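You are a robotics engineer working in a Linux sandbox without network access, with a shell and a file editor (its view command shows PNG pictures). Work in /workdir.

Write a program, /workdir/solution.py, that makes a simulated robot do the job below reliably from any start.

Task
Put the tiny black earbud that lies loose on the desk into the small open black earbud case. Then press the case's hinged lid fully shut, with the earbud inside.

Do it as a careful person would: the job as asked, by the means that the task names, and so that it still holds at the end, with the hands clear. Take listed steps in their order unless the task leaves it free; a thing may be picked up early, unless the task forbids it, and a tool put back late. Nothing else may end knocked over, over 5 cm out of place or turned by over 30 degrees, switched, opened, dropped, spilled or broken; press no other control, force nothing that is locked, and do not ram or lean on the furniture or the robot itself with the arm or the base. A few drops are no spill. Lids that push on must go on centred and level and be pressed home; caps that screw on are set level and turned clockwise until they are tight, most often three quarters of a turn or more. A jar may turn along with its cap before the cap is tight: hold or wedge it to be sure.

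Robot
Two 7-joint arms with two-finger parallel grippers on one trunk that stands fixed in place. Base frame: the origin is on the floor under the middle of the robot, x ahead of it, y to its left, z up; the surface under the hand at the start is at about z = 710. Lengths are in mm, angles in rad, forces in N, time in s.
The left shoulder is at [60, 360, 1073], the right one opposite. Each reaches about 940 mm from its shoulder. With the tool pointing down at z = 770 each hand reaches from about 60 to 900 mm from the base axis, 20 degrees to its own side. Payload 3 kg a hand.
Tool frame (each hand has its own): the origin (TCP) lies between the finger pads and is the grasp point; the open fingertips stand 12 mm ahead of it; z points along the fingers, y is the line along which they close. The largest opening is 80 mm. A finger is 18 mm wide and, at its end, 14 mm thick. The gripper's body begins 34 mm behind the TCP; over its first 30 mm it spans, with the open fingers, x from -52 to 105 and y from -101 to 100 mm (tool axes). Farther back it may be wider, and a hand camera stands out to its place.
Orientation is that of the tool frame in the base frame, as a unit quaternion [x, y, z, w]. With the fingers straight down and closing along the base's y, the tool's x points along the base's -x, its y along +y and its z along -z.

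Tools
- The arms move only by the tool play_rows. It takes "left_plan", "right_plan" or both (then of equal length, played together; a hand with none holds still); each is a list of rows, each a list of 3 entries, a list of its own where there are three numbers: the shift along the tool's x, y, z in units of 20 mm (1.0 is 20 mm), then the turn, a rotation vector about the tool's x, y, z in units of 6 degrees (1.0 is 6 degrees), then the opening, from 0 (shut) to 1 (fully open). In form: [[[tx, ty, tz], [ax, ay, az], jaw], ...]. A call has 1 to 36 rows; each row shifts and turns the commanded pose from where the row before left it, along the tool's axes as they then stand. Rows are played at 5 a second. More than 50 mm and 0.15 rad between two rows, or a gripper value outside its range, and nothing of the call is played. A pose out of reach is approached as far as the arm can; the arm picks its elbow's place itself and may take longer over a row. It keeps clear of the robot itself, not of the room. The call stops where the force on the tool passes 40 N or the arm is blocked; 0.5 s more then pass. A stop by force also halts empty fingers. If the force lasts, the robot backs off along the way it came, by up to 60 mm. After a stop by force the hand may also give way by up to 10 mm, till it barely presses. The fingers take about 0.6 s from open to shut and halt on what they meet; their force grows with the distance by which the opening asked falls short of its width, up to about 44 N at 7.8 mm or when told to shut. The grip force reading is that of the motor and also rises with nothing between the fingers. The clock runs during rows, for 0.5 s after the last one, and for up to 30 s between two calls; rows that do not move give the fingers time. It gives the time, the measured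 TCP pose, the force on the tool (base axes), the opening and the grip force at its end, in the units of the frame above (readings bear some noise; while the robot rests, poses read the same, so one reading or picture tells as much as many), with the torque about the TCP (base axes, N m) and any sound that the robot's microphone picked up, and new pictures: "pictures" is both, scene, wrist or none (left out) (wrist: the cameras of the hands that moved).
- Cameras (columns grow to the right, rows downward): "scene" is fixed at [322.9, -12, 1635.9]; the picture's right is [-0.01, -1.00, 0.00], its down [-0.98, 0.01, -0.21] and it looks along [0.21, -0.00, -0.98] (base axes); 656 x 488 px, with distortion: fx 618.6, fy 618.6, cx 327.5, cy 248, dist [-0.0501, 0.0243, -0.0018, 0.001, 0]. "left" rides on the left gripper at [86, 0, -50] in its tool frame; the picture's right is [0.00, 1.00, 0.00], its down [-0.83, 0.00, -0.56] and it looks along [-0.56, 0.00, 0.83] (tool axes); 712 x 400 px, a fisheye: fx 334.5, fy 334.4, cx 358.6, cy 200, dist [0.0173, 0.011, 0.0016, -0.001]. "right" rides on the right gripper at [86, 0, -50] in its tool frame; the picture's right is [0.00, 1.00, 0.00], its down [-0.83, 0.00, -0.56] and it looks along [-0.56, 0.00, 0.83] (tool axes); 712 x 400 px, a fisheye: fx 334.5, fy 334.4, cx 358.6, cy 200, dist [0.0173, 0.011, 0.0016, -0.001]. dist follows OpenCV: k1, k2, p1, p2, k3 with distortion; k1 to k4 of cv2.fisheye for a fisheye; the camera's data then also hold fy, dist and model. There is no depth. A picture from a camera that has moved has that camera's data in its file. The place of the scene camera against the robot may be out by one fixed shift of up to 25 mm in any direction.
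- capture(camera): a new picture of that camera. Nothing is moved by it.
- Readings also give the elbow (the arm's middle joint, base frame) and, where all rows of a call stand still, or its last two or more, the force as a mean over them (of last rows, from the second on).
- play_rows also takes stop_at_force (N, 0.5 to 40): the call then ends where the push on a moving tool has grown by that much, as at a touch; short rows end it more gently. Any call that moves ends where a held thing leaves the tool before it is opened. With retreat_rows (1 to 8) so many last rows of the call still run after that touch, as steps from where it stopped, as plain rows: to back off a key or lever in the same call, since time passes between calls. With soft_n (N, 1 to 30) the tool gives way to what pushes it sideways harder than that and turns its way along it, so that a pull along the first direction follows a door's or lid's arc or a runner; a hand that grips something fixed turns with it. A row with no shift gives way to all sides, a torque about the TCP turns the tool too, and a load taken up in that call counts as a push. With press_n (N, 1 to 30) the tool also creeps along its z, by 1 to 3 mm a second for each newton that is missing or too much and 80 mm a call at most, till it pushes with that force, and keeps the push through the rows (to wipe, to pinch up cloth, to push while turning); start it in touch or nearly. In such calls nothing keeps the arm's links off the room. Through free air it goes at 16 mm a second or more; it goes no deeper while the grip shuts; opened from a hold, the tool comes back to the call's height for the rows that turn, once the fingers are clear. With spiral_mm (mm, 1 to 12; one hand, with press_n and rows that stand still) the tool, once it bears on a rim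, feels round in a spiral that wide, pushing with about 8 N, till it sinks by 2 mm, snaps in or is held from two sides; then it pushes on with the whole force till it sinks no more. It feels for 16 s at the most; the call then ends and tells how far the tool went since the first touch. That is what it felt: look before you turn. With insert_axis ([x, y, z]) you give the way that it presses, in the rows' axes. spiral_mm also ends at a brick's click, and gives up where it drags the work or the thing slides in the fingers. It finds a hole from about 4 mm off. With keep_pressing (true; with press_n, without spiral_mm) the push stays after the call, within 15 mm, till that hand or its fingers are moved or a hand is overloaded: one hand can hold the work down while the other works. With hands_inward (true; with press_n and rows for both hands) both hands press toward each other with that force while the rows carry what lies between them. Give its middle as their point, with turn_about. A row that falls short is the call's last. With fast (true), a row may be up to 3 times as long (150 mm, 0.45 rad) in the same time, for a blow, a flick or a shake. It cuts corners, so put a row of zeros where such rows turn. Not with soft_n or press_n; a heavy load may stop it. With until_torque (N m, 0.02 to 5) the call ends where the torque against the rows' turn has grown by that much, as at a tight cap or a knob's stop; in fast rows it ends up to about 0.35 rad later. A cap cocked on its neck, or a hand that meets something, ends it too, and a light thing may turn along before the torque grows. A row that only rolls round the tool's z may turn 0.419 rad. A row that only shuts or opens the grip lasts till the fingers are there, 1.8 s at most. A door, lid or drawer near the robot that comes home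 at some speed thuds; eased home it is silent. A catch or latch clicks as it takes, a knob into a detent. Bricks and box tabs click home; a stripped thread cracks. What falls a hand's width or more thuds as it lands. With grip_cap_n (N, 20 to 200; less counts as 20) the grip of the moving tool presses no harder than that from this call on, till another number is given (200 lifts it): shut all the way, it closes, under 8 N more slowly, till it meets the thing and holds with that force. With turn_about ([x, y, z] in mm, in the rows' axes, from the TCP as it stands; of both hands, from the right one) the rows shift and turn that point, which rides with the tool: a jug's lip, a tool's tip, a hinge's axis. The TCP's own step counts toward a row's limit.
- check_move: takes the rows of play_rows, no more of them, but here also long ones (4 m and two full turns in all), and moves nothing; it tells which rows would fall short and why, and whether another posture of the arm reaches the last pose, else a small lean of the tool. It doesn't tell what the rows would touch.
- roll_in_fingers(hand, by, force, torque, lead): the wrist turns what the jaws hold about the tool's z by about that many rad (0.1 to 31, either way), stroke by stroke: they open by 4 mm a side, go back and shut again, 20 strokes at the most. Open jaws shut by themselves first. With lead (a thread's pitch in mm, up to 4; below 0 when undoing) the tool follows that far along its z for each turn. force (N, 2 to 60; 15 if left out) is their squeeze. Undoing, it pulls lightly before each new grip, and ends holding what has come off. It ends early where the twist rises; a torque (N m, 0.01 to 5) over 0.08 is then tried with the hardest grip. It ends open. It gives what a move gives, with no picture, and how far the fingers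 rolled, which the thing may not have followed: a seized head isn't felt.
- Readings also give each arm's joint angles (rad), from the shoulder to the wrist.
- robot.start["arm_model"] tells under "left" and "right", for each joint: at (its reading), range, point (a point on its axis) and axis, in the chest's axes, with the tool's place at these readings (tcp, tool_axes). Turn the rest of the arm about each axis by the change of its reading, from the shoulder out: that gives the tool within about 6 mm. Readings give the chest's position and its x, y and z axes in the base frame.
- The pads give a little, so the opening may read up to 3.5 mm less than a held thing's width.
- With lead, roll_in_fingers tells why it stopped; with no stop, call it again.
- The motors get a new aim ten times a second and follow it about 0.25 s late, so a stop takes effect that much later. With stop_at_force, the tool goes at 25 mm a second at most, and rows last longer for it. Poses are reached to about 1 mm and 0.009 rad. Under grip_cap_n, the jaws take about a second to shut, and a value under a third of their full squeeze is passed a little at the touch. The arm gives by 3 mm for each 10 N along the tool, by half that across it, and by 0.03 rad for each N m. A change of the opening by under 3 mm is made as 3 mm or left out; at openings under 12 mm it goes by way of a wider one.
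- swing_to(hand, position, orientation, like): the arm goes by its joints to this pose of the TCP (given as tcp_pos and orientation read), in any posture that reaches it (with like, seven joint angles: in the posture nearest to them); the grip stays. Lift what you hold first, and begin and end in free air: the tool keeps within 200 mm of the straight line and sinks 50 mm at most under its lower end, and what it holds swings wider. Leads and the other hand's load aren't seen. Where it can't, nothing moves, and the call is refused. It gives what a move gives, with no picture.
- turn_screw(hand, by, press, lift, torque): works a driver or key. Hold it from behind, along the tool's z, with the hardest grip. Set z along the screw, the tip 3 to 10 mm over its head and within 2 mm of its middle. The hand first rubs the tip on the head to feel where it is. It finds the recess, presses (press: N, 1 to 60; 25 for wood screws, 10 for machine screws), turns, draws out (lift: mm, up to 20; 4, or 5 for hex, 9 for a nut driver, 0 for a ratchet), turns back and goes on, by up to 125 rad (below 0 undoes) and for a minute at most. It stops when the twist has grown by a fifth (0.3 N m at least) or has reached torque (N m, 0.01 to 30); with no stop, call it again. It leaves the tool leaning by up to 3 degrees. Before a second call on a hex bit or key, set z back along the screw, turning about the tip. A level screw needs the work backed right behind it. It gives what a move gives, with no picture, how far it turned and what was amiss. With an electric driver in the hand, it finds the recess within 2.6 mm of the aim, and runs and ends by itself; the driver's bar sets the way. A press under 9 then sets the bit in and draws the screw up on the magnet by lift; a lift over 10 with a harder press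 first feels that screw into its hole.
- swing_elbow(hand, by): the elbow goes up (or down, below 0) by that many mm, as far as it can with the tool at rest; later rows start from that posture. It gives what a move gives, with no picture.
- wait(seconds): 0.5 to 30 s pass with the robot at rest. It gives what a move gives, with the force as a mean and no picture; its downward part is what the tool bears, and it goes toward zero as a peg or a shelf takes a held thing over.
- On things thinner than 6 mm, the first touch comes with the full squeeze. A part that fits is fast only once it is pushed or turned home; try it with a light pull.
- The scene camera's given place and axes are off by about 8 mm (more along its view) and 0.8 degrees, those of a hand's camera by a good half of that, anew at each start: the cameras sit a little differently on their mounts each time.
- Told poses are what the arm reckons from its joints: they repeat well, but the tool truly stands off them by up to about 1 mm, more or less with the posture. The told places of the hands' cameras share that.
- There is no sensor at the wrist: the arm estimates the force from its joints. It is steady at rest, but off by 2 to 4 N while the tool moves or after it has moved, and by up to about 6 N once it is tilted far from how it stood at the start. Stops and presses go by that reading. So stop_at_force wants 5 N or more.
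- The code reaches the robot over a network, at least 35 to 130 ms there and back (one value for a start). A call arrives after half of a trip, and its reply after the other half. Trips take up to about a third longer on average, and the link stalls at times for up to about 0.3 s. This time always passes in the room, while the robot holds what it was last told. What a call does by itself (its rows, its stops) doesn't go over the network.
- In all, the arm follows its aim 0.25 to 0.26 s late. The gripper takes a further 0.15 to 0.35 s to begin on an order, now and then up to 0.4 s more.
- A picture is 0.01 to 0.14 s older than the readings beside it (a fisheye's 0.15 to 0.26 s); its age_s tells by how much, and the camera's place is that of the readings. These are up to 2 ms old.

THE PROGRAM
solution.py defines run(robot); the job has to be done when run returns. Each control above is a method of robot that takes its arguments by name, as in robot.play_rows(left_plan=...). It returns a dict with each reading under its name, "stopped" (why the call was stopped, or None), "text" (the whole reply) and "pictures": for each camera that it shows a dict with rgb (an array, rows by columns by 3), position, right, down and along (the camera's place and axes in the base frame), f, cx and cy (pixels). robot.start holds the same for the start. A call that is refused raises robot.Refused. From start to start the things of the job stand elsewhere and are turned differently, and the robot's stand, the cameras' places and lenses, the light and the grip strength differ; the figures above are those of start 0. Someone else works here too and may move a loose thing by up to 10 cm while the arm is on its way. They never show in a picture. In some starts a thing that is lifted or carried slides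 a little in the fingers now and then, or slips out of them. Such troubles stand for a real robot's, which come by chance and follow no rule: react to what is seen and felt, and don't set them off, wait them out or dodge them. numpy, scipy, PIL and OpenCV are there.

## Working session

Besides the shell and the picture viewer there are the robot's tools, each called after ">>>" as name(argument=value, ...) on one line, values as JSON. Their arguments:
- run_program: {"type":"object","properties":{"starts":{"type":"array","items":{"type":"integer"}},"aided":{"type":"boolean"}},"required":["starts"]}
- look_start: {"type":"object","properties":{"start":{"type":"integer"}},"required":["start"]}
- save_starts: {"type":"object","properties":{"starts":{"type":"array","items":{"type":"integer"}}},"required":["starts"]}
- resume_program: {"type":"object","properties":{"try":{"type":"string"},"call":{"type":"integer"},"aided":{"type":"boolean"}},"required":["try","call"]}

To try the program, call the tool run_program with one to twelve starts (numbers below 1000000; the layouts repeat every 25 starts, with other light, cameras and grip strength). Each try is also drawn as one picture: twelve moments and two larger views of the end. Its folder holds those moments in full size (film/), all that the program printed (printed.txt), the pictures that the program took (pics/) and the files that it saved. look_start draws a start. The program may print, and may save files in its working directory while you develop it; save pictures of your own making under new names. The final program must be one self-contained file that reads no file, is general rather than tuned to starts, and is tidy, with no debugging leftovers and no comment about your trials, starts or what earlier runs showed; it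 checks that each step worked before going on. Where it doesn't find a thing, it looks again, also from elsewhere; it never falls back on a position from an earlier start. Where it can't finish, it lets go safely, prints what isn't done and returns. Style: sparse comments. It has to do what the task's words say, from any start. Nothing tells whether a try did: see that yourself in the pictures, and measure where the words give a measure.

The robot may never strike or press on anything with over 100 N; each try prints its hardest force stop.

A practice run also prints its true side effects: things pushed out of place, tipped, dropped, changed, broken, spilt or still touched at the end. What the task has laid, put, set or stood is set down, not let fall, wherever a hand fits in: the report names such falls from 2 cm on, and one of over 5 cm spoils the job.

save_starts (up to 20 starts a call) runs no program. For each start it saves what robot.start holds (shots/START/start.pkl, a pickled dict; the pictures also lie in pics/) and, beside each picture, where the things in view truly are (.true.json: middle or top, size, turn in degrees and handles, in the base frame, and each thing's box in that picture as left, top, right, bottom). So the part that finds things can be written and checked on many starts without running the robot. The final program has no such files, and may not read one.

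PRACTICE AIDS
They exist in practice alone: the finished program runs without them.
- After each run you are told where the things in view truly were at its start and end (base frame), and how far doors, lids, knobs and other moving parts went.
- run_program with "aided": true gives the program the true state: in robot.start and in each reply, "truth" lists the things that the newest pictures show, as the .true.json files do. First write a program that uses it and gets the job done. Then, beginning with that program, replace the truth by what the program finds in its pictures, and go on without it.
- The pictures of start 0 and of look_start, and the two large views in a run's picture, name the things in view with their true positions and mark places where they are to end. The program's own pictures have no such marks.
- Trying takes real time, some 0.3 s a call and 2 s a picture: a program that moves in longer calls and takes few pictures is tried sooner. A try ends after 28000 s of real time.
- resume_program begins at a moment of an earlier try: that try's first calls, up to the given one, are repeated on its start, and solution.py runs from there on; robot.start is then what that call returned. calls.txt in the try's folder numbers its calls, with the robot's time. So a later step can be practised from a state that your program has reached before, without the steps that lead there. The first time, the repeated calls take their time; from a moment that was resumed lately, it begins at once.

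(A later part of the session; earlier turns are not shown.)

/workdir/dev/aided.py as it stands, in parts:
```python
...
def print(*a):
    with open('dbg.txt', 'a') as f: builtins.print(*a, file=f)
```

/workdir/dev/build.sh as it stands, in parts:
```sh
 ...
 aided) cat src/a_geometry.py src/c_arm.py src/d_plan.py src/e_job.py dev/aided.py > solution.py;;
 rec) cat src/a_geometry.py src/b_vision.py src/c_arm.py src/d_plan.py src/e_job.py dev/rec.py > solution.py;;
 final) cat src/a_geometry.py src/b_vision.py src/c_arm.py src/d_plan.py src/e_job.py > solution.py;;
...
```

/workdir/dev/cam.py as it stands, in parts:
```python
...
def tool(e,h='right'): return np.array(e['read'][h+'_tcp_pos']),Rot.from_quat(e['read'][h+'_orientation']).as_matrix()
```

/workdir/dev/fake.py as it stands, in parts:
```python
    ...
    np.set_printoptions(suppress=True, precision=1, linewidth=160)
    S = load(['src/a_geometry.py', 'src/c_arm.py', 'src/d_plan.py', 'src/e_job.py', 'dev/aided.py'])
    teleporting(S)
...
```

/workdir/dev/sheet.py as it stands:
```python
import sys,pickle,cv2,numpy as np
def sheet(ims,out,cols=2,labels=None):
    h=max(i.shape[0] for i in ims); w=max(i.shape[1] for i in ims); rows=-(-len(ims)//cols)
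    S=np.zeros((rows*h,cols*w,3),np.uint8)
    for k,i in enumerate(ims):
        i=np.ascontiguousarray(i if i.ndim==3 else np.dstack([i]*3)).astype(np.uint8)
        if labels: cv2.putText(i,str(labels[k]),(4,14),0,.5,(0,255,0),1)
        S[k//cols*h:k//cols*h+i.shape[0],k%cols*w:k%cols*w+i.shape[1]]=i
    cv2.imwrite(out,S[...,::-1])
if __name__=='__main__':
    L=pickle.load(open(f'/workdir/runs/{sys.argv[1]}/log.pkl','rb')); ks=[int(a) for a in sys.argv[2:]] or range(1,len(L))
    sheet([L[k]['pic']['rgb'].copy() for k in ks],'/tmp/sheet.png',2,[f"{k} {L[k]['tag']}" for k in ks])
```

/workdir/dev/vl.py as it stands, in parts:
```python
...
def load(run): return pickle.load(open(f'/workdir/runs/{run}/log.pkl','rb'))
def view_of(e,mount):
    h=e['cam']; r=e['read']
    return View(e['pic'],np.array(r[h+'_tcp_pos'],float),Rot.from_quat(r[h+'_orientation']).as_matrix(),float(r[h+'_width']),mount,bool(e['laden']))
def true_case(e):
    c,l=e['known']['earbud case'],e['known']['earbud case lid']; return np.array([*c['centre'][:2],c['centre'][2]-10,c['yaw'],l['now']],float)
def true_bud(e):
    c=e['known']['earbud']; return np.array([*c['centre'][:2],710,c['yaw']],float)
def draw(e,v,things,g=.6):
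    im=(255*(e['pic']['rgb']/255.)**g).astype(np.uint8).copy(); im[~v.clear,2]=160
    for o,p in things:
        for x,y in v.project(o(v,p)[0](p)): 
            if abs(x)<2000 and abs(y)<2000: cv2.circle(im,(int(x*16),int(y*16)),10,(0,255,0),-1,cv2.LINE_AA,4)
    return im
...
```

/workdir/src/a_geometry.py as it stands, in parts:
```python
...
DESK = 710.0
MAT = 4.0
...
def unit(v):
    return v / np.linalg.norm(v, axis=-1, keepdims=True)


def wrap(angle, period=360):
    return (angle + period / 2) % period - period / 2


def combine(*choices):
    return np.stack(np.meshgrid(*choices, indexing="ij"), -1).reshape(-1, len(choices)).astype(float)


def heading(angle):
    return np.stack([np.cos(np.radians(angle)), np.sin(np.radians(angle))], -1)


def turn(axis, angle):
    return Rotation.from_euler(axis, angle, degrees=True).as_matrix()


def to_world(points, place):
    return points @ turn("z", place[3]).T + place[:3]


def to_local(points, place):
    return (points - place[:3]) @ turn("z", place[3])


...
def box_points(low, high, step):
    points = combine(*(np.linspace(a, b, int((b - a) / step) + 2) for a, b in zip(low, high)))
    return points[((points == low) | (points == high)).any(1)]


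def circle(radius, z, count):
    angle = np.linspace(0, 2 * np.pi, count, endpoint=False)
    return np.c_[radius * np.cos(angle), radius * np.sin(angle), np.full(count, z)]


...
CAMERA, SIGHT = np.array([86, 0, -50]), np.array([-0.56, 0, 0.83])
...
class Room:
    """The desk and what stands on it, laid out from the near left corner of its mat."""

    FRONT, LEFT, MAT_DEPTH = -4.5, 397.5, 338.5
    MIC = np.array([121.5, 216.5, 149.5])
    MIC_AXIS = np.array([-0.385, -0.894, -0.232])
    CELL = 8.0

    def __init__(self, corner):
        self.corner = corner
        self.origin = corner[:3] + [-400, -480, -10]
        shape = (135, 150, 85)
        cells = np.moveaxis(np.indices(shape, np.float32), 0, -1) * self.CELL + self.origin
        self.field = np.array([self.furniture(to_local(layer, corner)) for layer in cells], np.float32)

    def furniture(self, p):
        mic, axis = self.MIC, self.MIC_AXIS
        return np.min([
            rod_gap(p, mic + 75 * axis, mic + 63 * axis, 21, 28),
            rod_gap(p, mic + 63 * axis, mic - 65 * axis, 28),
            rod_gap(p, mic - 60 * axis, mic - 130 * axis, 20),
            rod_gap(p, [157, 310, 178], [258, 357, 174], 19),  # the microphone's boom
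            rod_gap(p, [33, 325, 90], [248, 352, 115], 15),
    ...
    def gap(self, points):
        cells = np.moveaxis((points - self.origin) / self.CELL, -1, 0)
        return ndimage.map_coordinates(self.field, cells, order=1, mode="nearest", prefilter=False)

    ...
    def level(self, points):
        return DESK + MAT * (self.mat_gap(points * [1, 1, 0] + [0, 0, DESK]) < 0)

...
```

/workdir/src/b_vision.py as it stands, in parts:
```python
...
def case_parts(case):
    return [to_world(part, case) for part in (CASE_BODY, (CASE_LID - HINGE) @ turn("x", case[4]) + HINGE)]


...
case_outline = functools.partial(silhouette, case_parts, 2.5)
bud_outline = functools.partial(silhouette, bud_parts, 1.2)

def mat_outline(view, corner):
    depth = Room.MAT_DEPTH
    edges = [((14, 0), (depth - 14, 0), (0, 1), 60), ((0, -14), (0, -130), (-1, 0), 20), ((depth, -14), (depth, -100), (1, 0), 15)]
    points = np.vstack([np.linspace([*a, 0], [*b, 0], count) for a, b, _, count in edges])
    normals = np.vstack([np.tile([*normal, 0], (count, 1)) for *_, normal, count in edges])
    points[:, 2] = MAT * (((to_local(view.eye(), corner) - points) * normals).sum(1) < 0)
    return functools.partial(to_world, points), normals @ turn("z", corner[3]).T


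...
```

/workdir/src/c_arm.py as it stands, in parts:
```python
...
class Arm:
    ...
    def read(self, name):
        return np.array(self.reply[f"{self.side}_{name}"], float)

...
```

```bash
cd /workdir && cp -r src /tmp/src_ctx4 && python - <<'E'
p='src/a_geometry.py'; s=open(p).read()
s=s.replace('''    CELL = 8.0

    def __init__(self, corner):
        self.corner = corner
        self.origin = corner[:3] + [-400, -480, -10]
        shape = (135, 150, 85)
        cells = np.moveaxis(np.indices(shape, np.float32), 0, -1) * self.CELL + self.origin
        self.field = np.array([self.furniture(to_local(layer, corner)) for layer in cells], np.float32)
''','''    CELL, FIRST_CELL = 8.0, np.array([-400, -480, -10])

    def __init__(self, corner):
        self.corner = corner
        cells = np.moveaxis(np.indices((135, 150, 85)), 0, -1) * self.CELL + self.FIRST_CELL
        self.field = np.array([self.furniture(layer) for layer in cells], np.float32)
''')
s=s.replace("cells = np.moveaxis((points - self.origin) / self.CELL, -1, 0)","cells = np.moveaxis((to_local(points, self.corner) - self.FIRST_CELL) / self.CELL, -1, 0)")
s=s.replace('''def turn(axis, angle):
    return Rotation.from_euler(axis, angle, degrees=True).as_matrix()
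''','''def turn(axis, angle):
    c, s = heading(angle)
    return np.array([[c, -s, 0], [s, c, 0], [0, 0, 1]] if axis == "z" else [[1, 0, 0], [0, c, -s], [0, s, c]])
''')
open(p,'w').write(s)

p='src/b_vision.py'; s=open(p).read()
s=s[:s.index("def mat_outline")]
s+='''def straight(edges):
    """Points and normals along edges given as (start, end, normal, number of points)."""
    return (np.vstack([np.linspace(a, b, count) for a, b, _, count in edges]),
            np.vstack([np.tile(normal, (count, 1)) for *_, normal, count in edges]))


MAT_EDGES = [((14, 0, MAT), (Room.MAT_DEPTH - 14, 0, MAT), (0, 1, 0), 50),
             ((0, -14, MAT), (0, -130, MAT), (-1, 0, 0), 20),
             ((Room.MAT_DEPTH, -14, MAT), (Room.MAT_DEPTH, -100, MAT), (1, 0, 0), 20)]
DESK_EDGES = [((Room.FRONT, 10, 0), (Room.FRONT, 270, 0), (1, 0, 0), 50),
              ((80, Room.LEFT, 0), (330, Room.LEFT, 0), (0, -1, 0), 15)]
PAD_EDGES = [((8.75, 9.5, -3), (8.75, 9.5, 9), (0, 1, 0), 10),
             ((8.75, 3.5, 10.2), (8.75, 8, 10.2), (0, 0, 1), 6),
             ((-8.75, 3.5, -5.3), (-8.75, 7, -5.3), (-1, 0, 0), 4)]


def flat_outline(edges, view, corner):
    points, normals = straight(edges)
    points[:, 2] *= ((to_local(view.eye(), corner) - points) * normals).sum(1) < 0
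    return functools.partial(to_world, points), normals @ turn("z", corner[3]).T


mat_outline = functools.partial(flat_outline, MAT_EDGES)
desk_outline = functools.partial(flat_outline, MAT_EDGES + DESK_EDGES)


def pad_outline(view, _=None):
    """The edges of the dark finger pads."""
    points, normals = straight(PAD_EDGES)
    points[:, 1] += view.opening / 2
    points, normals = (np.vstack([part, part * [1, -1, 1]]) @ view.tool.T for part in (points, normals))
    return lambda _=None: points + view.tcp, normals


# ---------------------------------------------------------------- a hand camera's picture

class View:
    """The mount is the camera's error against its given place: a shift and a turn in the tool frame."""

    MOUNT_PLAY = np.array([5, 5, 5, 0.4, 0.4, 0.4])

    def __init__(self, picture, tcp, tool, opening, mount, laden=False):
        self.tcp, self.tool, self.opening, self.mount, self.laden = tcp, tool, opening, mount, laden
        self.axes = np.array([picture[name] for name in ("right", "down", "along")], float)
        self.focus, self.centre = np.array([picture["f"], picture["fy"]]), np.array([picture["cx"], picture["cy"]])
        self.lens = np.r_[np.array(picture["dist"])[::-1], 1]
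        self.grey = cv2.GaussianBlur(np.asarray(picture["rgb"], np.float32)[..., :2].mean(2), (0, 0), 0.7)
        self.shades = np.log(self.grey + 6)
        self.clear = None

    def eye(self, mount=None):
        return self.tcp + self.tool @ (CAMERA + (self.mount if mount is None else mount)[:3])

    def project(self, points, mount=None):
        mount = self.mount if mount is None else mount
        axes = self.axes @ Rotation.from_rotvec(self.tool @ mount[3:], degrees=True).as_matrix().T
        rays = (points - self.eye(mount)) @ axes.T
        radius = np.hypot(rays[..., :1], rays[..., 1:2]) + 1e-9
        angle = np.minimum(np.arctan2(radius, rays[..., 2:]), 1.5)
        return self.centre + self.focus * rays[..., :2] * (angle * np.polyval(self.lens, angle ** 2) / radius)

    def mask(self, room, parts=()):
        """Leave out the pixels that show the lens's rim, the hand, the furniture or these convex parts."""
        size = self.grey.shape[::-1]
        spread = (np.dstack(np.meshgrid(*(np.arange(2, side, 5) for side in size))) - self.centre) / self.focus
        radius, angles = np.linalg.norm(spread, axis=-1, keepdims=True) + 1e-9, np.linspace(0, 1.5, 50)
        angle = np.interp(radius, angles * np.polyval(self.lens, angles ** 2), angles)
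        clear = angle[..., 0] < 1.04
        if room is not None:
            rays = np.dstack([spread / radius * np.sin(angle), np.cos(angle)]) @ self.axes
            far = (self.eye()[2] - DESK) / np.maximum(-rays[..., 2:], 0.2)
            clear &= np.all([room.gap(self.eye() + rays * far * share) > 3 for share in np.linspace(0.05, 1, 36)], 0)
        clear = cv2.resize(clear.astype(np.uint8), size, interpolation=cv2.INTER_NEAREST)
        tip = box_points([-8.75, -1.5, -4.6], [8.75, 14.3, 11], 20)
        link = np.array([(x, y + out, z) for x in (-9, 9) for y in (7, 15) for z, out in ((-4.6, 0), (-24, 16), (-40, 16))])
        hand = [(part + [0, self.opening / 2, 0]) * [1, side, 1] for part in (tip, link) for side in (1, -1)]
        hand += [box_points([-12, -9, -6], [12, 9, 15], 30)] * self.laden
        for part in [*parts, *(part @ self.tool.T + self.tcp for part in hand)]:
            cv2.fillConvexPoly(clear, cv2.convexHull(self.project(part).astype(np.int32)), 0)
        self.clear = cv2.erode(clear, np.ones((5, 5), np.uint8), borderValue=0) > 0
        return self

    def shows(self, pixels):
        columns, rows = np.moveaxis(np.clip(pixels.round(), 0, np.array(self.grey.shape[::-1]) - 1).astype(int), -1, 0)
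        return self.clear[rows, columns]

    def shade(self, points, masked=True):
        """The logarithm of the brightness at the points, NaN where the picture doesn't show them."""
        pixels = self.project(points)
        shades = ndimage.map_coordinates(self.shades, np.moveaxis(pixels, -1, 0)[::-1], order=1, cval=np.nan)
        return np.where(self.shows(pixels), shades, np.nan) if masked else shades

    def scale(self, points):
        """Pixels per mm."""
        return self.focus[0] / np.linalg.norm(points - self.eye(), axis=-1).mean()

    def edges(self, points, normals, reach):
        """The steepest rise in brightness along each normal: its pixel, its direction and whether it is distinct."""
        pixels = self.project(points)
        across = unit(self.project(points + 0.1 * normals) - pixels + 1e-9)
        ways = np.arange(-reach - 1, reach + 1.1, 0.25)
        lines = pixels[:, None] + ways[:, None] * across[:, None]
        grey = ndimage.map_coordinates(self.grey, np.moveaxis(lines, -1, 0)[::-1], order=1) + 6
        rise = (grey[:, 8:] - grey[:, :-8]) / np.sqrt(grey[:, 8:] + grey[:, :-8])
        best, rows = rise.argmax(1), np.arange(len(points))
        distinct = (best > 0) & (best < rise.shape[1] - 1) & (grey[rows, best + 8] > 1.15 * grey[rows, best])
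        return lines[rows, best + 4], across, distinct


# ---------------------------------------------------------------- fitting shapes to pictures

def contrast(view, points, normals, margin, masked=True):
    """For each outline point, from -1 to 1: whether it is dark on its inner side; NaN where it isn't seen."""
    outer, inner = (view.shade(points + side * margin * normals, masked) for side in (1, -1))
    return np.tanh((outer - inner) / 0.4)


def match(views, outline, place, shifts, margin):
    """How well an outline fits the pictures at each shift from the place: 1 at best, less where little is seen."""
    total, seen = np.zeros((2, len(shifts)))
    for view in views:
        points, normals = outline(view, place)
        points = points(place)
        votes = contrast(view, points + shifts[:, None], normals, max(margin, 1.5 / view.scale(points)))
        total += np.nansum(votes, 1) / len(points)
        seen += np.isfinite(votes).mean(1)
    return total / np.maximum(seen + 0.05, 0.5)


def sweep(views, outline, places, reach, step):
    """The best fits on a grid round each of the places, as (score, place), the best first."""
    ways = np.arange(-reach, reach + 0.1, step)
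    shifts = combine(ways, ways, [0])
    scores = [match(views, outline, place, shifts, step) for place in places]
    fits = [(score.max(), np.r_[place[:3] + shifts[score.argmax()], place[3:]]) for score, place in zip(scores, places)]
    return sorted(fits, key=lambda fit: -fit[0])


def refine(views, things, reaches, free_mount=False):
    """Draw outlines onto the edges near them. Each thing is (outline, place, play); returns the places.

    The views share one mount, which may be fitted along with them.
    """
    mount = views[0].mount
    values = np.concatenate([mount, *(place for _, place, _ in things)])
    play = np.concatenate([View.MOUNT_PLAY * free_mount, *(play for *_, play in things)])
    free, prior = play > 0, np.r_[np.zeros(6), values[6:]]
    cuts = np.cumsum([6, *(len(place) for _, place, _ in things)])[:-1]

    def residuals(guess, targets):
        values[free] = guess
        error, *places = np.split(values, cuts)
        return np.concatenate([(guess - prior[free]) / play[free] / 2, *(
            ((view.project(points(places[number])[used], error) - pixels) * across).sum(1)
            for view, number, points, used, pixels, across in targets)])

    for reach in reaches:
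        targets = []
        for view in views:
            for number, ((outline, _, _), place) in enumerate(zip(things, np.split(values, cuts)[1:])):
                points, normals = outline(view, place)
                pixels, across, used = view.edges(points(place), normals, max(reach * view.scale(points(place)), 2))
                used &= view.shows(pixels) | (outline is pad_outline)
                targets.append((view, number, points, used, pixels[used], across[used]))
        values[free] = optimize.least_squares(residuals, values[free], args=(targets,), x_scale=play[free],
                                              loss="cauchy", f_scale=max(reach / 2, 0.5), max_nfev=8).x
        mount[:] = values[:6]
    return np.split(values, cuts)[1:]


def calibrate(views, room, reach):
    """Fit the camera's mount to the finger pads and the mat, whose corner may be that far out."""
    shifts = combine(*[np.arange(-13.2, 13.3, 1.2)] * 3)
    fit = -((shifts / View.MOUNT_PLAY[:3]) ** 2).sum(1) / 2
    views[0].mount[:] = 0
    for view in views:
        points, normals = pad_outline(view)
        fit += np.nansum(contrast(view, points() - (shifts @ view.tool.T)[:, None], normals, 0.8, masked=False), 1)
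    views[0].mount[:3] = shifts[fit.argmax()]
    _, corner = sweep([view.mask(room) for view in views], desk_outline, [room.corner], reach, 2)[0]
    things = [(pad_outline, [], []), (mat_outline, corner, [5, 5, 0, 0.3])]
    corner = refine(views, things, (4, 2.5, 1.5, 1), free_mount=True)[1]
    return match(views, desk_outline, corner, np.zeros((1, 3)), 2)[0], corner


def spots(views, room, radius, margin, height):
    """Where something dark of about that size lies on the desk, the likeliest first."""
    ring = circle(1, 0, 16)
    grid = to_world(combine(range(0, 345, 3), range(-150, 390, 3), [height]), room.corner).reshape(115, -1, 3)
    votes = np.concatenate([np.fmin(*np.split(contrast(view, grid[:, :, None] + radius * ring, ring, margin), 2, -1))
                            for view in views], -1)
    score = np.nansum(votes, -1) / np.maximum(np.isfinite(votes).sum(-1), 8) * (room.gap(grid) > radius / 2)
    score = ndimage.gaussian_filter(score, radius / 9)
    peaks = (score == ndimage.maximum_filter(score, radius // 2 + 3)) & (score > 0.1)
    return [np.r_[spot[:2], room.level(spot)] for spot in grid[peaks][np.argsort(-score[peaks])[:6]]]


def fit(views, outline, guesses, reach, step, play):
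    """The best fit near any of the guesses, as (score, place)."""
    places = [refine(views, [(outline, place, play)], (2 * step, step, 1, 0.7))[0]
              for _, place in sweep(views, outline, guesses, reach, step)[:3]]
    return max(((match(views, outline, place, np.zeros((1, 3)), 0.7)[0], place) for place in places), key=lambda fit: fit[0])
'''
open(p,'w').write(s)
E
cd dev && export OMP_NUM_THREADS=1 OPENBLAS_NUM_THREADS=1 && cat > c7.py <<'E'
from vl import *
M=pickle.load(open('mounts.pkl','rb')); room=Room(np.zeros(4)); rng=np.random.default_rng(1); out={}
for (run,cam),m0 in M.items():
    LL=load(run); L=[e for e in LL if e['cam']==cam]; true=LL[1]['corner']; room.corner=true+np.r_[rng.uniform(-12,12,2),0,0]
    mount=np.zeros(6); t=time.time()
    V=[view_of(e,mount) for e in L if e['tag']=='view'][:2]
    sc,room.corner=calibrate(V,room,24); out[run,cam]=mount.copy(),room.corner
    print(run,cam,'%.2f'%sc,'corner',(room.corner-true)[[0,1,3]],'mount err',mount-m0,'t %.1f'%(time.time()-t))
    e=[e for e in L if e['tag']=='view'][0]
    for v in V: v.mask(room)
    S=spots(V,room,32,22,14); print('   case spots',[int(np.linalg.norm(s[:2]-true_case(e)[:2])) for s in S],end='')
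    for v in V: v.mask(room,case_parts(true_case(e)))
    S=spots(V,room,9,6,6); print('   bud spots',[int(np.linalg.norm(s[:2]-true_bud(e)[:2])) for s in S],'t %.1f'%(time.time()-t))
pickle.dump(out,open('calib.pkl','wb'))
E
python c7.py
```

```text
013_start0 right 0.91 corner [ 1.05 -0.55  0.18] mount err [-0.36 -0.42 -0.03 -0.05  0.05 -0.16] t 0.4
   case spots [5, 212, 218, 136, 104, 259]   bud spots [0, 158, 112, 110, 190, 266] t 0.8
013_start10 right 0.86 corner [ 0.35 -1.18  0.12] mount err [-0.19  0.64 -0.45  0.09  0.14  0.04] t 0.3
   case spots [9, 278, 306, 232, 174, 227]   bud spots [2, 208, 202, 276, 225, 205] t 0.7
013_start16 right 0.90 corner [ 0.6   0.77 -0.11] mount err [ 0.48  0.07  1.55 -0.18 -0.3   0.17] t 0.3
   case spots [0, 311, 228, 260, 231, 231]   bud spots [1, 179, 199, 164, 164, 281] t 0.8
013_start19 right 0.93 corner [ 0.81  0.06 -0.06] mount err [ 0.81 -0.39  0.43 -0.13 -0.23  0.06] t 0.4
   case spots [6, 110, 185, 159, 177, 217]   bud spots [0, 232, 116, 180, 328, 312] t 0.8
013_start22 right 0.92 corner [ 0.38  0.51 -0.04] mount err [-0.58 -0.24 -0.23 -0.23  0.02  0.03] t 0.3
   case spots [7, 279, 235, 182, 220, 194]   bud spots [1, 218, 109, 113, 207, 219] t 0.8
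013_start3 right 0.90 corner [0.19 0.82 0.01] mount err [ 0.29  0.28 -0.31 -0.16 -0.11  0.04] t 0.3
   case spots [2, 318, 268, 249, 201, 208]   bud spots [2, 167, 208, 197, 226, 278] t 0.8
014_start0 right 0.92 corner [ 0.92 -0.62  0.26] mount err [-0.05 -0.47  0.75 -0.   -0.08 -0.25] t 0.4
   case spots [4, 213, 218, 136, 104, 262]   bud spots [0, 158, 110, 298, 118, 266] t 0.8
015_start0 right 0.93 corner [ 0.48 -0.79  0.2 ] mount err [ 0.06 -0.08 -0.11  0.06 -0.   -0.16] t 0.3
   case spots [5, 211, 218, 136, 105, 261]   bud spots [0, 158, 111, 109, 194, 266] t 0.8
015_start18 right 0.89 corner [0.87 0.03 0.03] mount err [-0.28 -0.21  0.92 -0.04 -0.05  0.01] t 0.4
   case spots [3, 342, 270, 278, 236, 169]   bud spots [2, 161, 228, 215, 101, 278] t 0.8
016_start21 right 0.93 corner [ 0.88  0.41 -0.1 ] mount err [ 1.57 -1.19 -0.01 -0.32 -0.39  0.05] t 0.3
   case spots [4, 61, 236, 174, 226, 253]   bud spots [1, 210, 269, 225, 220, 194] t 0.8
016_start23 right 0.91 corner [ 0.98 -0.87 -0.03] mount err [ 0.78  0.27 -0.41 -0.15 -0.09  0.43] t 0.4
   case spots [10, 257, 273, 201, 148, 240]   bud spots [2, 97, 282, 173, 371, 315] t 0.8
016_start5 right 0.89 corner [ 0.35 -0.71 -0.36] mount err [-0.02 -0.05 -0.16 -0.04  0.03  0.31] t 0.4
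   case spots [4, 237, 212, 116, 129, 269]   bud spots [1, 37, 300, 319, 328, 220] t 0.8
016_start5 left 0.83 corner [ 0.01 -1.73  0.11] mount err [ 1.51 -0.86  0.48  0.12 -0.05 -0.11] t 0.5
   case spots [7, 203, 227, 263, 271, 323]   bud spots [2, 38, 71, 289, 397, 383] t 0.9
016_start7 right 0.89 corner [ 0.04 -0.57 -0.03] mount err [-0.52 -0.4   0.6  -0.06  0.09  0.06] t 0.3
   case spots [6, 150, 183, 122, 292, 176]   bud spots [0, 118, 190, 62, 231, 319] t 0.7
```

```bash
cd /workdir/dev && export OMP_NUM_THREADS=1 OPENBLAS_NUM_THREADS=1 && cat > c8.py <<'E'
from vl import *
C=pickle.load(open('calib.pkl','rb')); room=Room(np.zeros(4)); rng=np.random.default_rng(1)
def err(p,t): d=p-t; d[3]=wrap(d[3]); return np.delete(d,2).round(1)
for (run,cam),(mount,room.corner) in C.items():
    L=[e for e in load(run) if e['cam']==cam]; E=[e for e in L if e['tag']=='view'][:2]; e=E[0]; t=time.time()
    V=[view_of(e,mount).mask(room) for e in E]
    F=[fit(V,case_outline,[np.r_[s,y,100] for y in range(0,360,15)],15,3,[5,5,0,8,3]) for s in spots(V,room,32,22,14)[:4]]
    print(run,cam,'case',np.array([f[0] for f in F]),err(F[0][1],true_case(e)),end=' ')
    for v in V: v.mask(room,case_parts(F[0][1]))
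    F=[fit(V,bud_outline,[np.r_[s,y] for y in range(0,360,30)],4,1,[3,3,0,20]) for s in spots(V,room,9,6,6)]
    print('bud',np.array([f[0] for f in F]),err(F[0][1],true_bud(e)),'t %.1f'%(time.time()-t))
    for k,e in enumerate(L):
        if e['tag']=='view': continue
        v=view_of(e,mount).mask(room); t=time.time()
        if e['tag']=='case':
            c=true_case(e); g=c+np.r_[rng.uniform(-6,6,2),0,rng.uniform(-8,8),0]
            sc,p=fit([v],case_outline,[np.r_[g[:3],g[3]+y,l] for y in (-8,0,8) for l in (100,80,60,40,20,0)],10,2,[5,5,0,8,10]); pts=case_outline(v,c)[0](c)
            print('     ',k,'case lid %3.0f  %.2f'%(c[4],sc),err(p,c),'seen %.2f'%v.shows(v.project(pts)).mean(),'t %.1f'%(time.time()-t))
        else:
            b=true_bud(e); g=b+np.r_[rng.uniform(-4,4,2),0,0]; v.mask(room,case_parts(true_case(e)))
            sc,p=fit([v],bud_outline,[np.r_[g[:3],y] for y in range(0,360,30)],6,1,[3,3,0,20]); pts=bud_outline(v,b)[0](b)
            print('     ',k,'bud           %.2f'%sc,err(p,b),'seen %.2f'%v.shows(v.project(pts)).mean(),'t %.1f'%(time.time()-t))
E
python c8.py
```

```text
013_start0 right case [0.95 0.24 0.22 0.15] [-0.3  0.3  0.2 -1.1] bud [0.95 0.43 0.26 0.32 0.28 0.33] [0.5 0.8 1.8] t 2.3
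      2 bud           0.93 [0.2 0.1 0. ] seen 1.00 t 0.1
      3 case lid 100  0.91 [-0.   0.9  0.6  0.3] seen 0.74 t 0.1
      4 case lid 100  0.91 [0.2 0.8 0.6 0.2] seen 0.77 t 0.1
      5 case lid 100  0.93 [-0.3 -0.2 -0.8 -0.6] seen 0.91 t 0.1
      6 case lid  90  0.93 [ 0.6  0.6  0.3 -0.2] seen 1.00 t 0.2
      7 case lid  90  0.93 [ 0.2  0.2 -1.1  0.3] seen 1.00 t 0.1
      8 case lid  88  0.93 [0.2 0.2 0.4 0.2] seen 1.00 t 0.1
      9 case lid  88  0.93 [-0.1 -0.  -1.3  0.7] seen 1.00 t 0.1
      10 case lid  90  0.93 [-0.1  0.7  0.5 -0.2] seen 1.00 t 0.1
      11 case lid  90  0.93 [-0.9  0.2 -0.2 -0.6] seen 1.00 t 0.1
      12 case lid  89  0.93 [ 0.   0.4  0.2 -0.2] seen 1.00 t 0.1
013_start10 right case [0.9  0.25 0.26 0.15] [-0.1 -0.   0.6 -1.4] bud [0.95 0.41 0.46 0.38 0.32 0.36] [-0.  -0.7  8.2] t 2.5
      2 bud           0.94 [0.5 0.1 0.4] seen 1.00 t 0.1
      3 case lid 100  0.90 [-0.2  0.1 -0.8 -6.7] seen 0.68 t 0.1
      4 case lid 100  0.91 [ 0.1 -0.   0.  -6.8] seen 0.63 t 0.1
      5 case lid 100  0.89 [ 0.3  0.3  0.9 -0.7] seen 1.00 t 0.2
      6 case lid  81  0.90 [-0.1  0.8  0.6 -1.6] seen 1.00 t 0.2
      7 case lid  81  0.92 [-0.4 -0.1 -0.3  1.3] seen 1.00 t 0.2
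      8 case lid  41  0.92 [ 0.8  1.5  0.1 -1.3] seen 1.00 t 0.2
      9 case lid  41  0.59 [  7.5  11.3  -0.1 -45.8] seen 1.00 t 0.2
      10 case lid  -0  0.93 [ 0.7  0.4 -0.1 -5.9] seen 1.00 t 0.2
013_start16 right case [0.91 0.18 0.24 0.13] [ 0.8  1.8 -1.2 -7.8] bud [0.94 0.47 0.44 0.49 0.31 0.4 ] [-0.4  0.8  1.3] t 2.5
      2 case lid 100  0.75 [ 2.5  1.  -1.3  1.1] seen 0.86 t 0.1
      3 case lid 100  0.69 [ 2.7  4.5 -8.4 -3.3] seen 0.85 t 0.1
      4 bud           0.91 [-0.6 -0.3  4.7] seen 1.00 t 0.1
      5 case lid 100  0.67 [-2.1  0.7  8.1  5. ] seen 0.62 t 0.1
      6 case lid 100  0.79 [ -2.9   1.    7.9 -39.2] seen 0.69 t 0.2
      7 case lid 100  0.87 [-1.2  1.   0.6  0.2] seen 1.00 t 0.1
      8 case lid  42  0.83 [-0.2  0.2 -0.3 -1.8] seen 1.00 t 0.1
      9 case lid  42  0.74 [-0.1  0.  -2.5 -5.6] seen 1.00 t 0.1
      10 case lid  -0  0.63 [-0.6  0.2 -0.4 -8.6] seen 1.00 t 0.1
013_start19 right case [0.95 0.27 0.23 0.15] [ 0.1  0.7  0.5 -1.9] bud [0.96 0.42 0.31 0.36 0.31 0.43] [ 0.4  0.6 -3.7] t 2.3
      2 bud           0.94 [1.  0.8 0.6] seen 1.00 t 0.1
      3 case lid 100  0.84 [ 0.2  0.3 -0.3 -0.1] seen 0.76 t 0.1
      4 case lid 100  0.67 [-0.5 -0.1 -1.6 -0.3] seen 0.85 t 0.1
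      5 case lid 100  0.92 [-0.2  0.  -0.  -1.4] seen 1.00 t 0.1
      6 case lid  79  0.93 [-0.   0.   0.   1.7] seen 1.00 t 0.1
      7 case lid  79  0.93 [ 0.2 -0.4 -0.6 -0.4] seen 0.93 t 0.1
      8 case lid  46  0.85 [ 0.3 -0.  -0.2 -1.1] seen 0.83 t 0.1
      9 case lid  46  0.88 [ 0.5  0.2 -0.3 -1.1] seen 1.00 t 0.1
      10 case lid  -0  0.84 [-0.3  0.3 -0.1 -6.3] seen 0.89 t 0.1
013_start22 right case [0.93 0.3  0.22 0.23] [-0.   1.4  0.6 -0.9] bud [0.96 0.45 0.4  0.33 0.29 0.19] [0.1 0.6 0.2] t 2.3
      2 case lid 100  0.54 [ 0.   0.7 -0.8 -3.8] seen 0.40 t 0.1
      3 case lid 100  0.88 [ 0.5  1.   0.2 -0.4] seen 0.76 t 0.1
      4 case lid 100  0.84 [0.3 0.6 0.8 1.8] seen 0.66 t 0.2
      5 bud           0.93 [ 0.9  1.1 -3.7] seen 1.00 t 0.1
      6 case lid 100  0.89 [-0.   0.9 -0.1  3.6] seen 0.58 t 0.1
      7 case lid 100  0.88 [  0.4   0.7   0.3 -23.5] seen 0.54 t 0.1
      8 case lid 100  0.92 [ 0.7  0.9  0.4 -0.3] seen 1.00 t 0.1
      9 case lid  79  0.90 [0.4 0.6 0.2 1.1] seen 0.88 t 0.1
      10 case lid  79  0.89 [0.3 0.9 0.2 1.3] seen 1.00 t 0.2
      11 case lid  32  0.91 [ 0.2  0.8 -0.1 -2.4] seen 0.92 t 0.1
      12 case lid  32  0.85 [-0.3  0.5  0.3 -2.5] seen 1.00 t 0.2
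      13 case lid  -0  0.83 [-0.3  0.4 -0.3 -5.6] seen 0.90 t 0.1
013_start3 right case [0.88 0.3  0.25 0.12] [-0.3  0.9 -0.3  0.1] bud [0.96 0.32 0.49 0.39 0.27 0.34] [-0.1  0.9  7.3] t 2.2
      2 bud           0.92 [-0.1  0.4 -6.7] seen 1.00 t 0.1
      3 case lid 100  0.94 [  -1.5    0.5   -0.4 -120.2] seen 0.87 t 0.1
      4 case lid 100  0.92 [ 0.2  0.5 -0.4  1.3] seen 0.92 t 0.1
      5 case lid 100  0.89 [ 0.1  0.6 -0.8 -0.3] seen 1.00 t 0.1
      6 case lid  31  0.87 [-0.1  1.1  1.6 -1.7] seen 1.00 t 0.1
      7 case lid  31  0.86 [-0.3  0.8  0.7 -2.1] seen 1.00 t 0.1
      8 case lid  -0  0.86 [ 0.3  1.   0.7 -2.3] seen 1.00 t 0.1
014_start0 right case [0.95 0.23 0.26 0.16] [-0.4  0.4  0.4 -1.3] bud [0.95 0.44 0.29 0.45 0.3  0.34] [0.5 0.9 3.4] t 2.2
      2 bud           0.93 [-0.  -0.2 -0.3] seen 1.00 t 0.1
      3 case lid 100  0.92 [-0.1  0.5  0.4  0.6] seen 0.74 t 0.1
      4 case lid 100  0.92 [-0.4  0.6  0.5  0.4] seen 0.78 t 0.1
      5 case lid 100  0.92 [-0.8 -0.3 -0.1 -1.3] seen 0.94 t 0.1
      6 case lid  90  0.93 [-0.2  0.1  0.4  0.1] seen 1.00 t 0.1
      7 case lid  90  0.93 [-0.9 -1.   0.1 -0.8] seen 1.00 t 0.1
      8 case lid  90  0.90 [ 0.1  0.3  1.8 -1.1] seen 1.00 t 0.1
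      9 case lid  90  0.93 [ 0.2  0.4 -0.6  0.5] seen 1.00 t 0.1
      10 case lid  90  0.93 [-0.6 -0.   1.2 -0.4] seen 1.00 t 0.1
      11 case lid  90  0.94 [-0.8 -0.5 -0.4  0.1] seen 1.00 t 0.1
      12 case lid  89  0.92 [-0.8 -0.4  1.1 -1.1] seen 1.00 t 0.1
015_start0 right case [0.95 0.25 0.21 0.14] [-0.7  0.2  0.3 -1.2] bud [0.94 0.48 0.29 0.25 0.28 0.4 ] [0.4 0.4 4.1] t 2.4
      2 bud           0.93 [ 0.4 -0.2  0.7] seen 1.00 t 0.1
      3 case lid 100  0.92 [-0.1  0.4  0.5  0.2] seen 0.75 t 0.1
      4 case lid 100  0.92 [0.  0.5 0.4 0.4] seen 0.78 t 0.1
      5 case lid 100  0.85 [-0.   0.2  1.2 -0.8] seen 1.00 t 0.1
      6 case lid  50  0.78 [ 0.  -0.1 -0.  -1.1] seen 1.00 t 0.1
      7 case lid  50  0.91 [ 0.2  0.6 -0.6  3.2] seen 0.83 t 0.1
      8 case lid  -0  0.88 [-0.6  0.1  0.2 -7.6] seen 0.75 t 0.1
015_start18 right case [0.95 0.26 0.19 0.14] [-0.3 -0.1  0.4 -0.4] bud [0.96 0.49 0.46 0.29 0.4  0.42] [-0.2  0.2  1.2] t 2.3
      2 case lid 100  0.52 [ 0.8 -0.2 -1.2 -4.7] seen 0.99 t 0.1
      3 case lid 100  0.63 [ 0.8  1.1  2.3 -0.1] seen 0.94 t 0.1
      4 bud           0.85 [-0.6 -0.5 -1.2] seen 1.00 t 0.1
      5 case lid 100  0.74 [-0.5  0.5  1.2  2.1] seen 0.71 t 0.1
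      6 case lid 100  0.76 [-0.   0.6 -0.   2.3] seen 0.77 t 0.1
      7 case lid 100  0.91 [-0.6  0.3 -0.6 -0.1] seen 1.00 t 0.1
      8 case lid  50  0.83 [-0.2  0.6  0.8  4.9] seen 1.00 t 0.1
      9 case lid  50  0.89 [-0.2  0.1  1.1  2.3] seen 0.96 t 0.1
      10 case lid  -0  0.90 [-0.9 -0.  -0.  -5.9] seen 1.00 t 0.1
      11 case lid  -0  0.87 [-0.1  0.1  1.7 -4.1] seen 1.00 t 0.1
      12 case lid  -0  0.80 [ 0.7 -0.4  2.1 -4.5] seen 1.00 t 0.1
016_start21 right case [0.93 0.63 0.23 0.2 ] [ 2.1  1.6 -0.1 -6.6] bud [0.95 0.44 0.38 0.32 0.3  0.25] [ 0.6  0.5 -3.8] t 2.2
      2 case lid 100  0.81 [ 1.7  1.1 -1.  -0.3] seen 0.91 t 0.1
      3 case lid 100  0.68 [ 0.8 -0.6  0.9 -1.4] seen 0.78 t 0.1
016_start23 right case [0.93 0.25 0.26 0.11] [ 0.8 -0.3  0.9 -2.3] bud [0.94 0.31 0.41 0.47 0.58 0.34] [ 0.   0.9 -5.5] t 2.4
      2 bud           0.94 [-0.9 -0.4  1.6] seen 1.00 t 0.1
      3 case lid 100  0.80 [  0.   -0.4   0.1 -21.4] seen 0.59 t 0.1
      4 case lid 100  0.89 [0.1 0.4 0.2 1.8] seen 0.69 t 0.2
      5 case lid 100  0.82 [-0.2 -0.2  0.5  1.7] seen 1.00 t 0.2
      6 case lid  44  0.82 [-0.8 -2.  -0.1 -0.2] seen 1.00 t 0.2
      7 case lid  44  0.67 [ 2.1 -0.4 -6.9 -6.8] seen 1.00 t 0.2
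      8 case lid  -0  0.90 [-0.1  0.   0.5 -6.7] seen 1.00 t 0.1
016_start5 right case [0.93 0.28 0.14 0.18] [ 0.1 -0.3  0.1 -0.7] bud [0.94 0.58 0.46 0.47 0.45 0.28] [ 1.  -0.6  3.3] t 2.2
      2 case lid 100  0.85 [ 0.8 -0.3  0.   1.1] seen 1.00 t 0.1
      3 case lid  34  0.94 [-0.2 -0.   0.4 -2.5] seen 1.00 t 0.1
      4 case lid  34  0.94 [ 0.6 -0.2  0.8 -0.8] seen 1.00 t 0.1
      5 case lid  -0  0.93 [ 1.1 -0.6  0.8 -2.8] seen 1.00 t 0.1
016_start5 left case [0.85 0.16 0.23 0.09] [ -3.   -1.8   0.2 -15.9] bud [0.94 0.47 0.46 0.58 0.28 0.45] [-1.3 -1.8 -8.4] t 2.2
      2 bud           0.93 [-3.2 -0.2  0.2] seen 1.00 t 0.1
      3 case lid 100  0.59 [-2.3 -1.3  0.4 -4.1] seen 0.76 t 0.1
      4 case lid 100  0.58 [ -9.1  -1.1   8.6 -17.4] seen 0.77 t 0.1
016_start7 right case [0.89 0.26 0.22 0.23] [-0.8 -0.3 -0.3  0.4] bud [0.95 0.51 0.48 0.37 0.3  0.34] [-0.5  0.  -6.3] t 2.4
      2 bud           0.89 [-0.1 -0.7  4. ] seen 1.00 t 0.1
      3 case lid 100  0.72 [-0.5 -0.8  0.3  4.2] seen 0.56 t 0.1
      4 case lid 100  0.71 [-0.3 -0.9  0.8 15.2] seen 0.53 t 0.1
      5 case lid 100  0.61 [ 0.4 -1.1  0.9  2.1] seen 0.90 t 0.1
      6 case lid  53  0.66 [ 13.   -8.    0.2 -47.2] seen 0.79 t 0.1
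      7 case lid  53  0.73 [  0.8  -0.8  -0.  -12.5] seen 1.00 t 0.2
      8 case lid  -0  0.68 [ 0.1 -0.2  0.3 -6.7] seen 1.00 t 0.1
```

```bash
cd /workdir/dev && export OMP_NUM_THREADS=1 OPENBLAS_NUM_THREADS=1 && cat > c9.py <<'E'
from vl import *
C=pickle.load(open('calib.pkl','rb')); room=Room(np.zeros(4)); ims=[];lab=[]
for run,cam,k in [('013_start10','right',9),('016_start7','right',6),('013_start16','right',3),('013_start16','right',5),('016_start23','right',7),('016_start5','left',4),('015_start18','right',2),('013_start3','right',3)]:
    mount,room.corner=C[run,cam]; e=[e for e in load(run) if e['cam']==cam][k]; v=view_of(e,mount).mask(room); c=true_case(e)
    ims.append(draw(e,v,[(case_outline,c)])); lab.append('%s %d true score %.2f'%(run,k,match([v],case_outline,c,np.zeros((1,3)),.7)[0]))
sheet(ims,'/tmp/sheet.png',2,lab)
E
python c9.py
```

```text
(no output)
```

View /tmp/sheet.png

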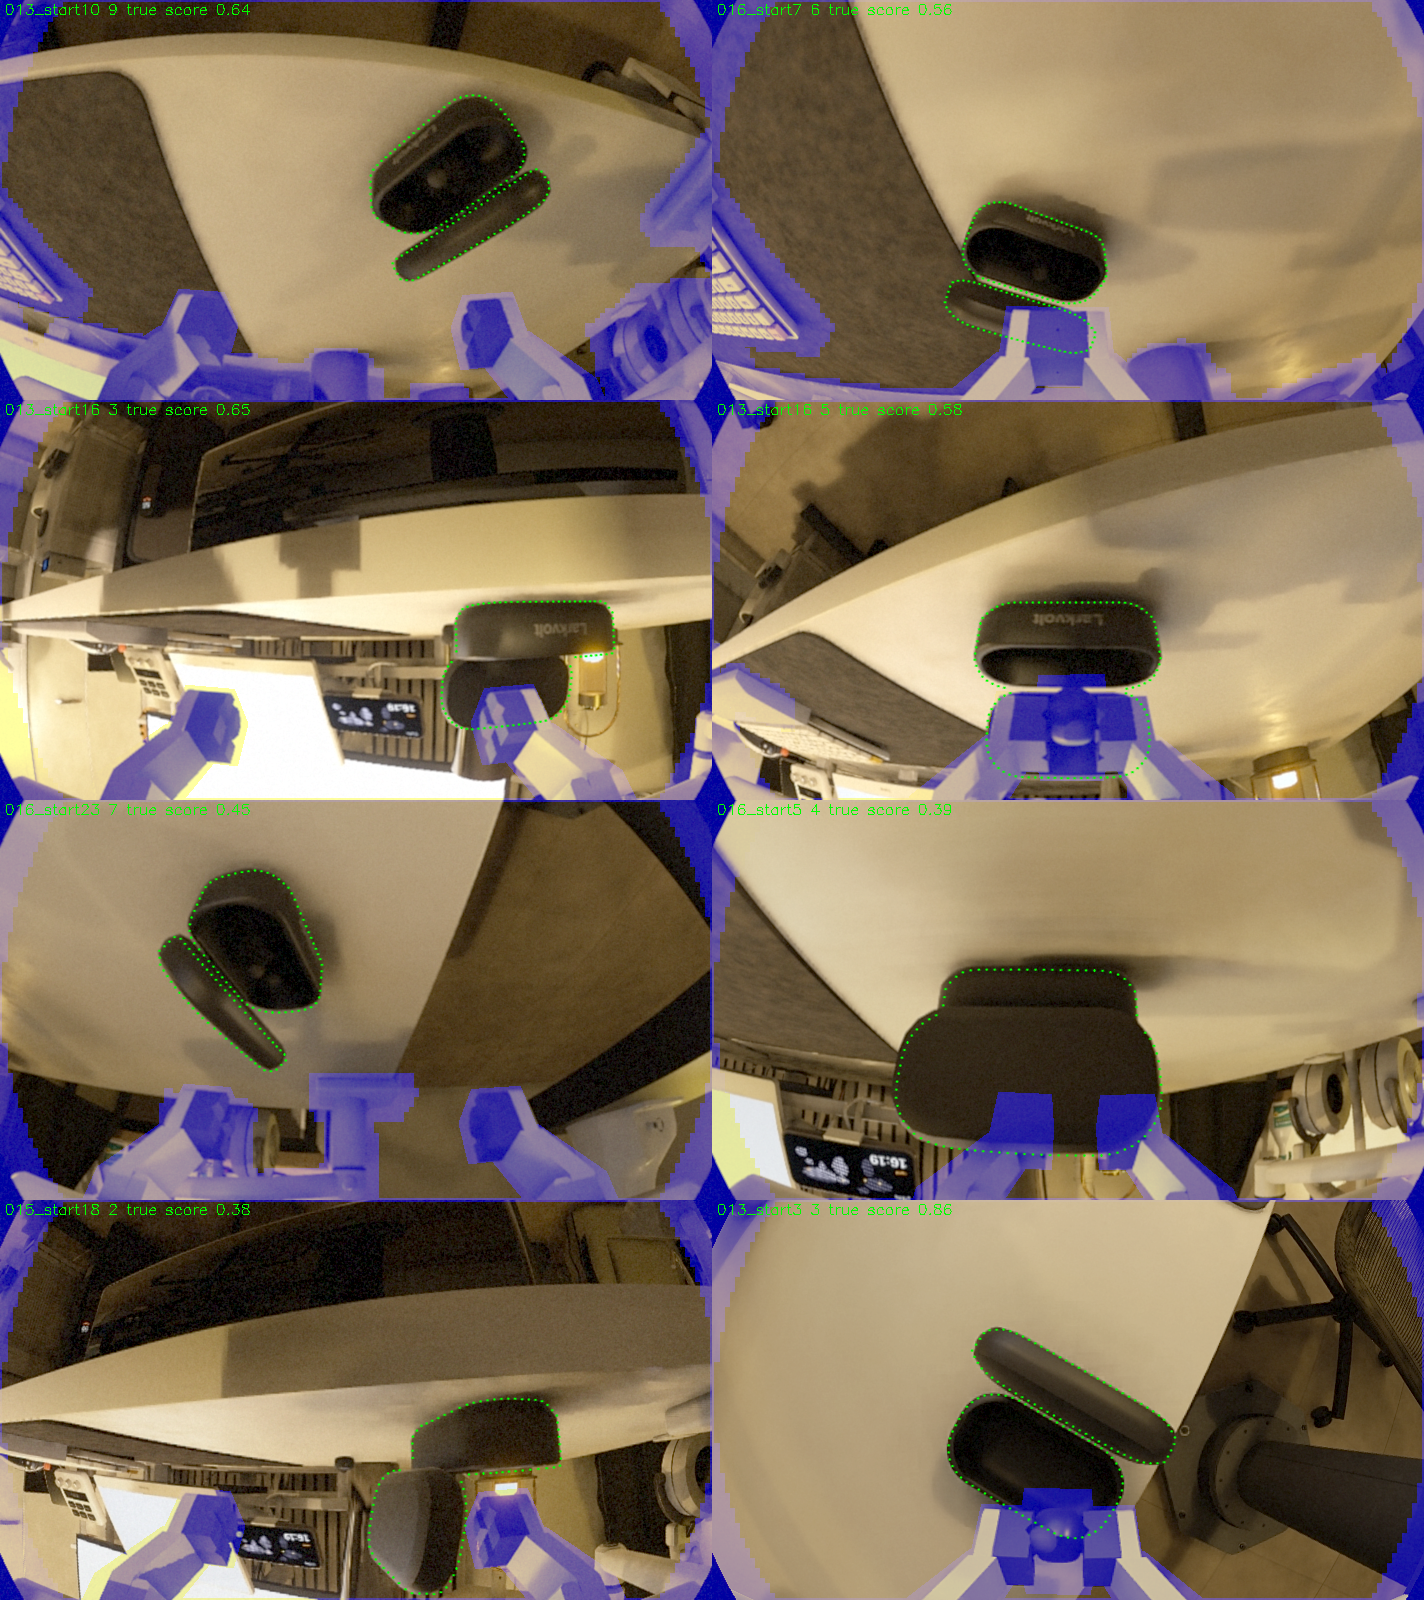

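```bash
cd /workdir/dev && export OMP_NUM_THREADS=1 OPENBLAS_NUM_THREADS=1 && cat > c10.py <<'E'
from vl import *
C=pickle.load(open('calib.pkl','rb')); room=Room(np.zeros(4)); ims=[];lab=[]
for (run,cam),(mount,room.corner) in C.items():
    if run in('014_start0','015_start0'): continue
    n=[0,0]
    for k,e in enumerate([e for e in load(run) if e['cam']==cam]):
        c=true_case(e); v=view_of(e,mount).mask(room)
        if c[4]<75: continue
        eye=to_local(v.eye(),c)
        if eye[2]<1.1*np.hypot(*eye[:2]) or eye[1]>20: continue
        b=to_local(np.array(e['known']['earbud']['centre']),c); inside=int(abs(b[0])<30 and abs(b[1])<15 and b[2]<15)
        if n[inside]>=2: continue
        n[inside]+=1
        g=to_world(combine(np.arange(-36,36,.4),np.arange(-22,22,.4),[13]),c); s=np.exp(v.shade(g,False)).reshape(180,-1).T-6
        ims.append(np.clip(np.nan_to_num(s)*6,0,255)); lab.append('%s %s %d'%(run[9:],'IN' if inside else 'no',np.linalg.norm(eye)))
sheet(ims,'/tmp/sheet.png',7,lab)
E
python c10.py
```

```text
(no output)
```

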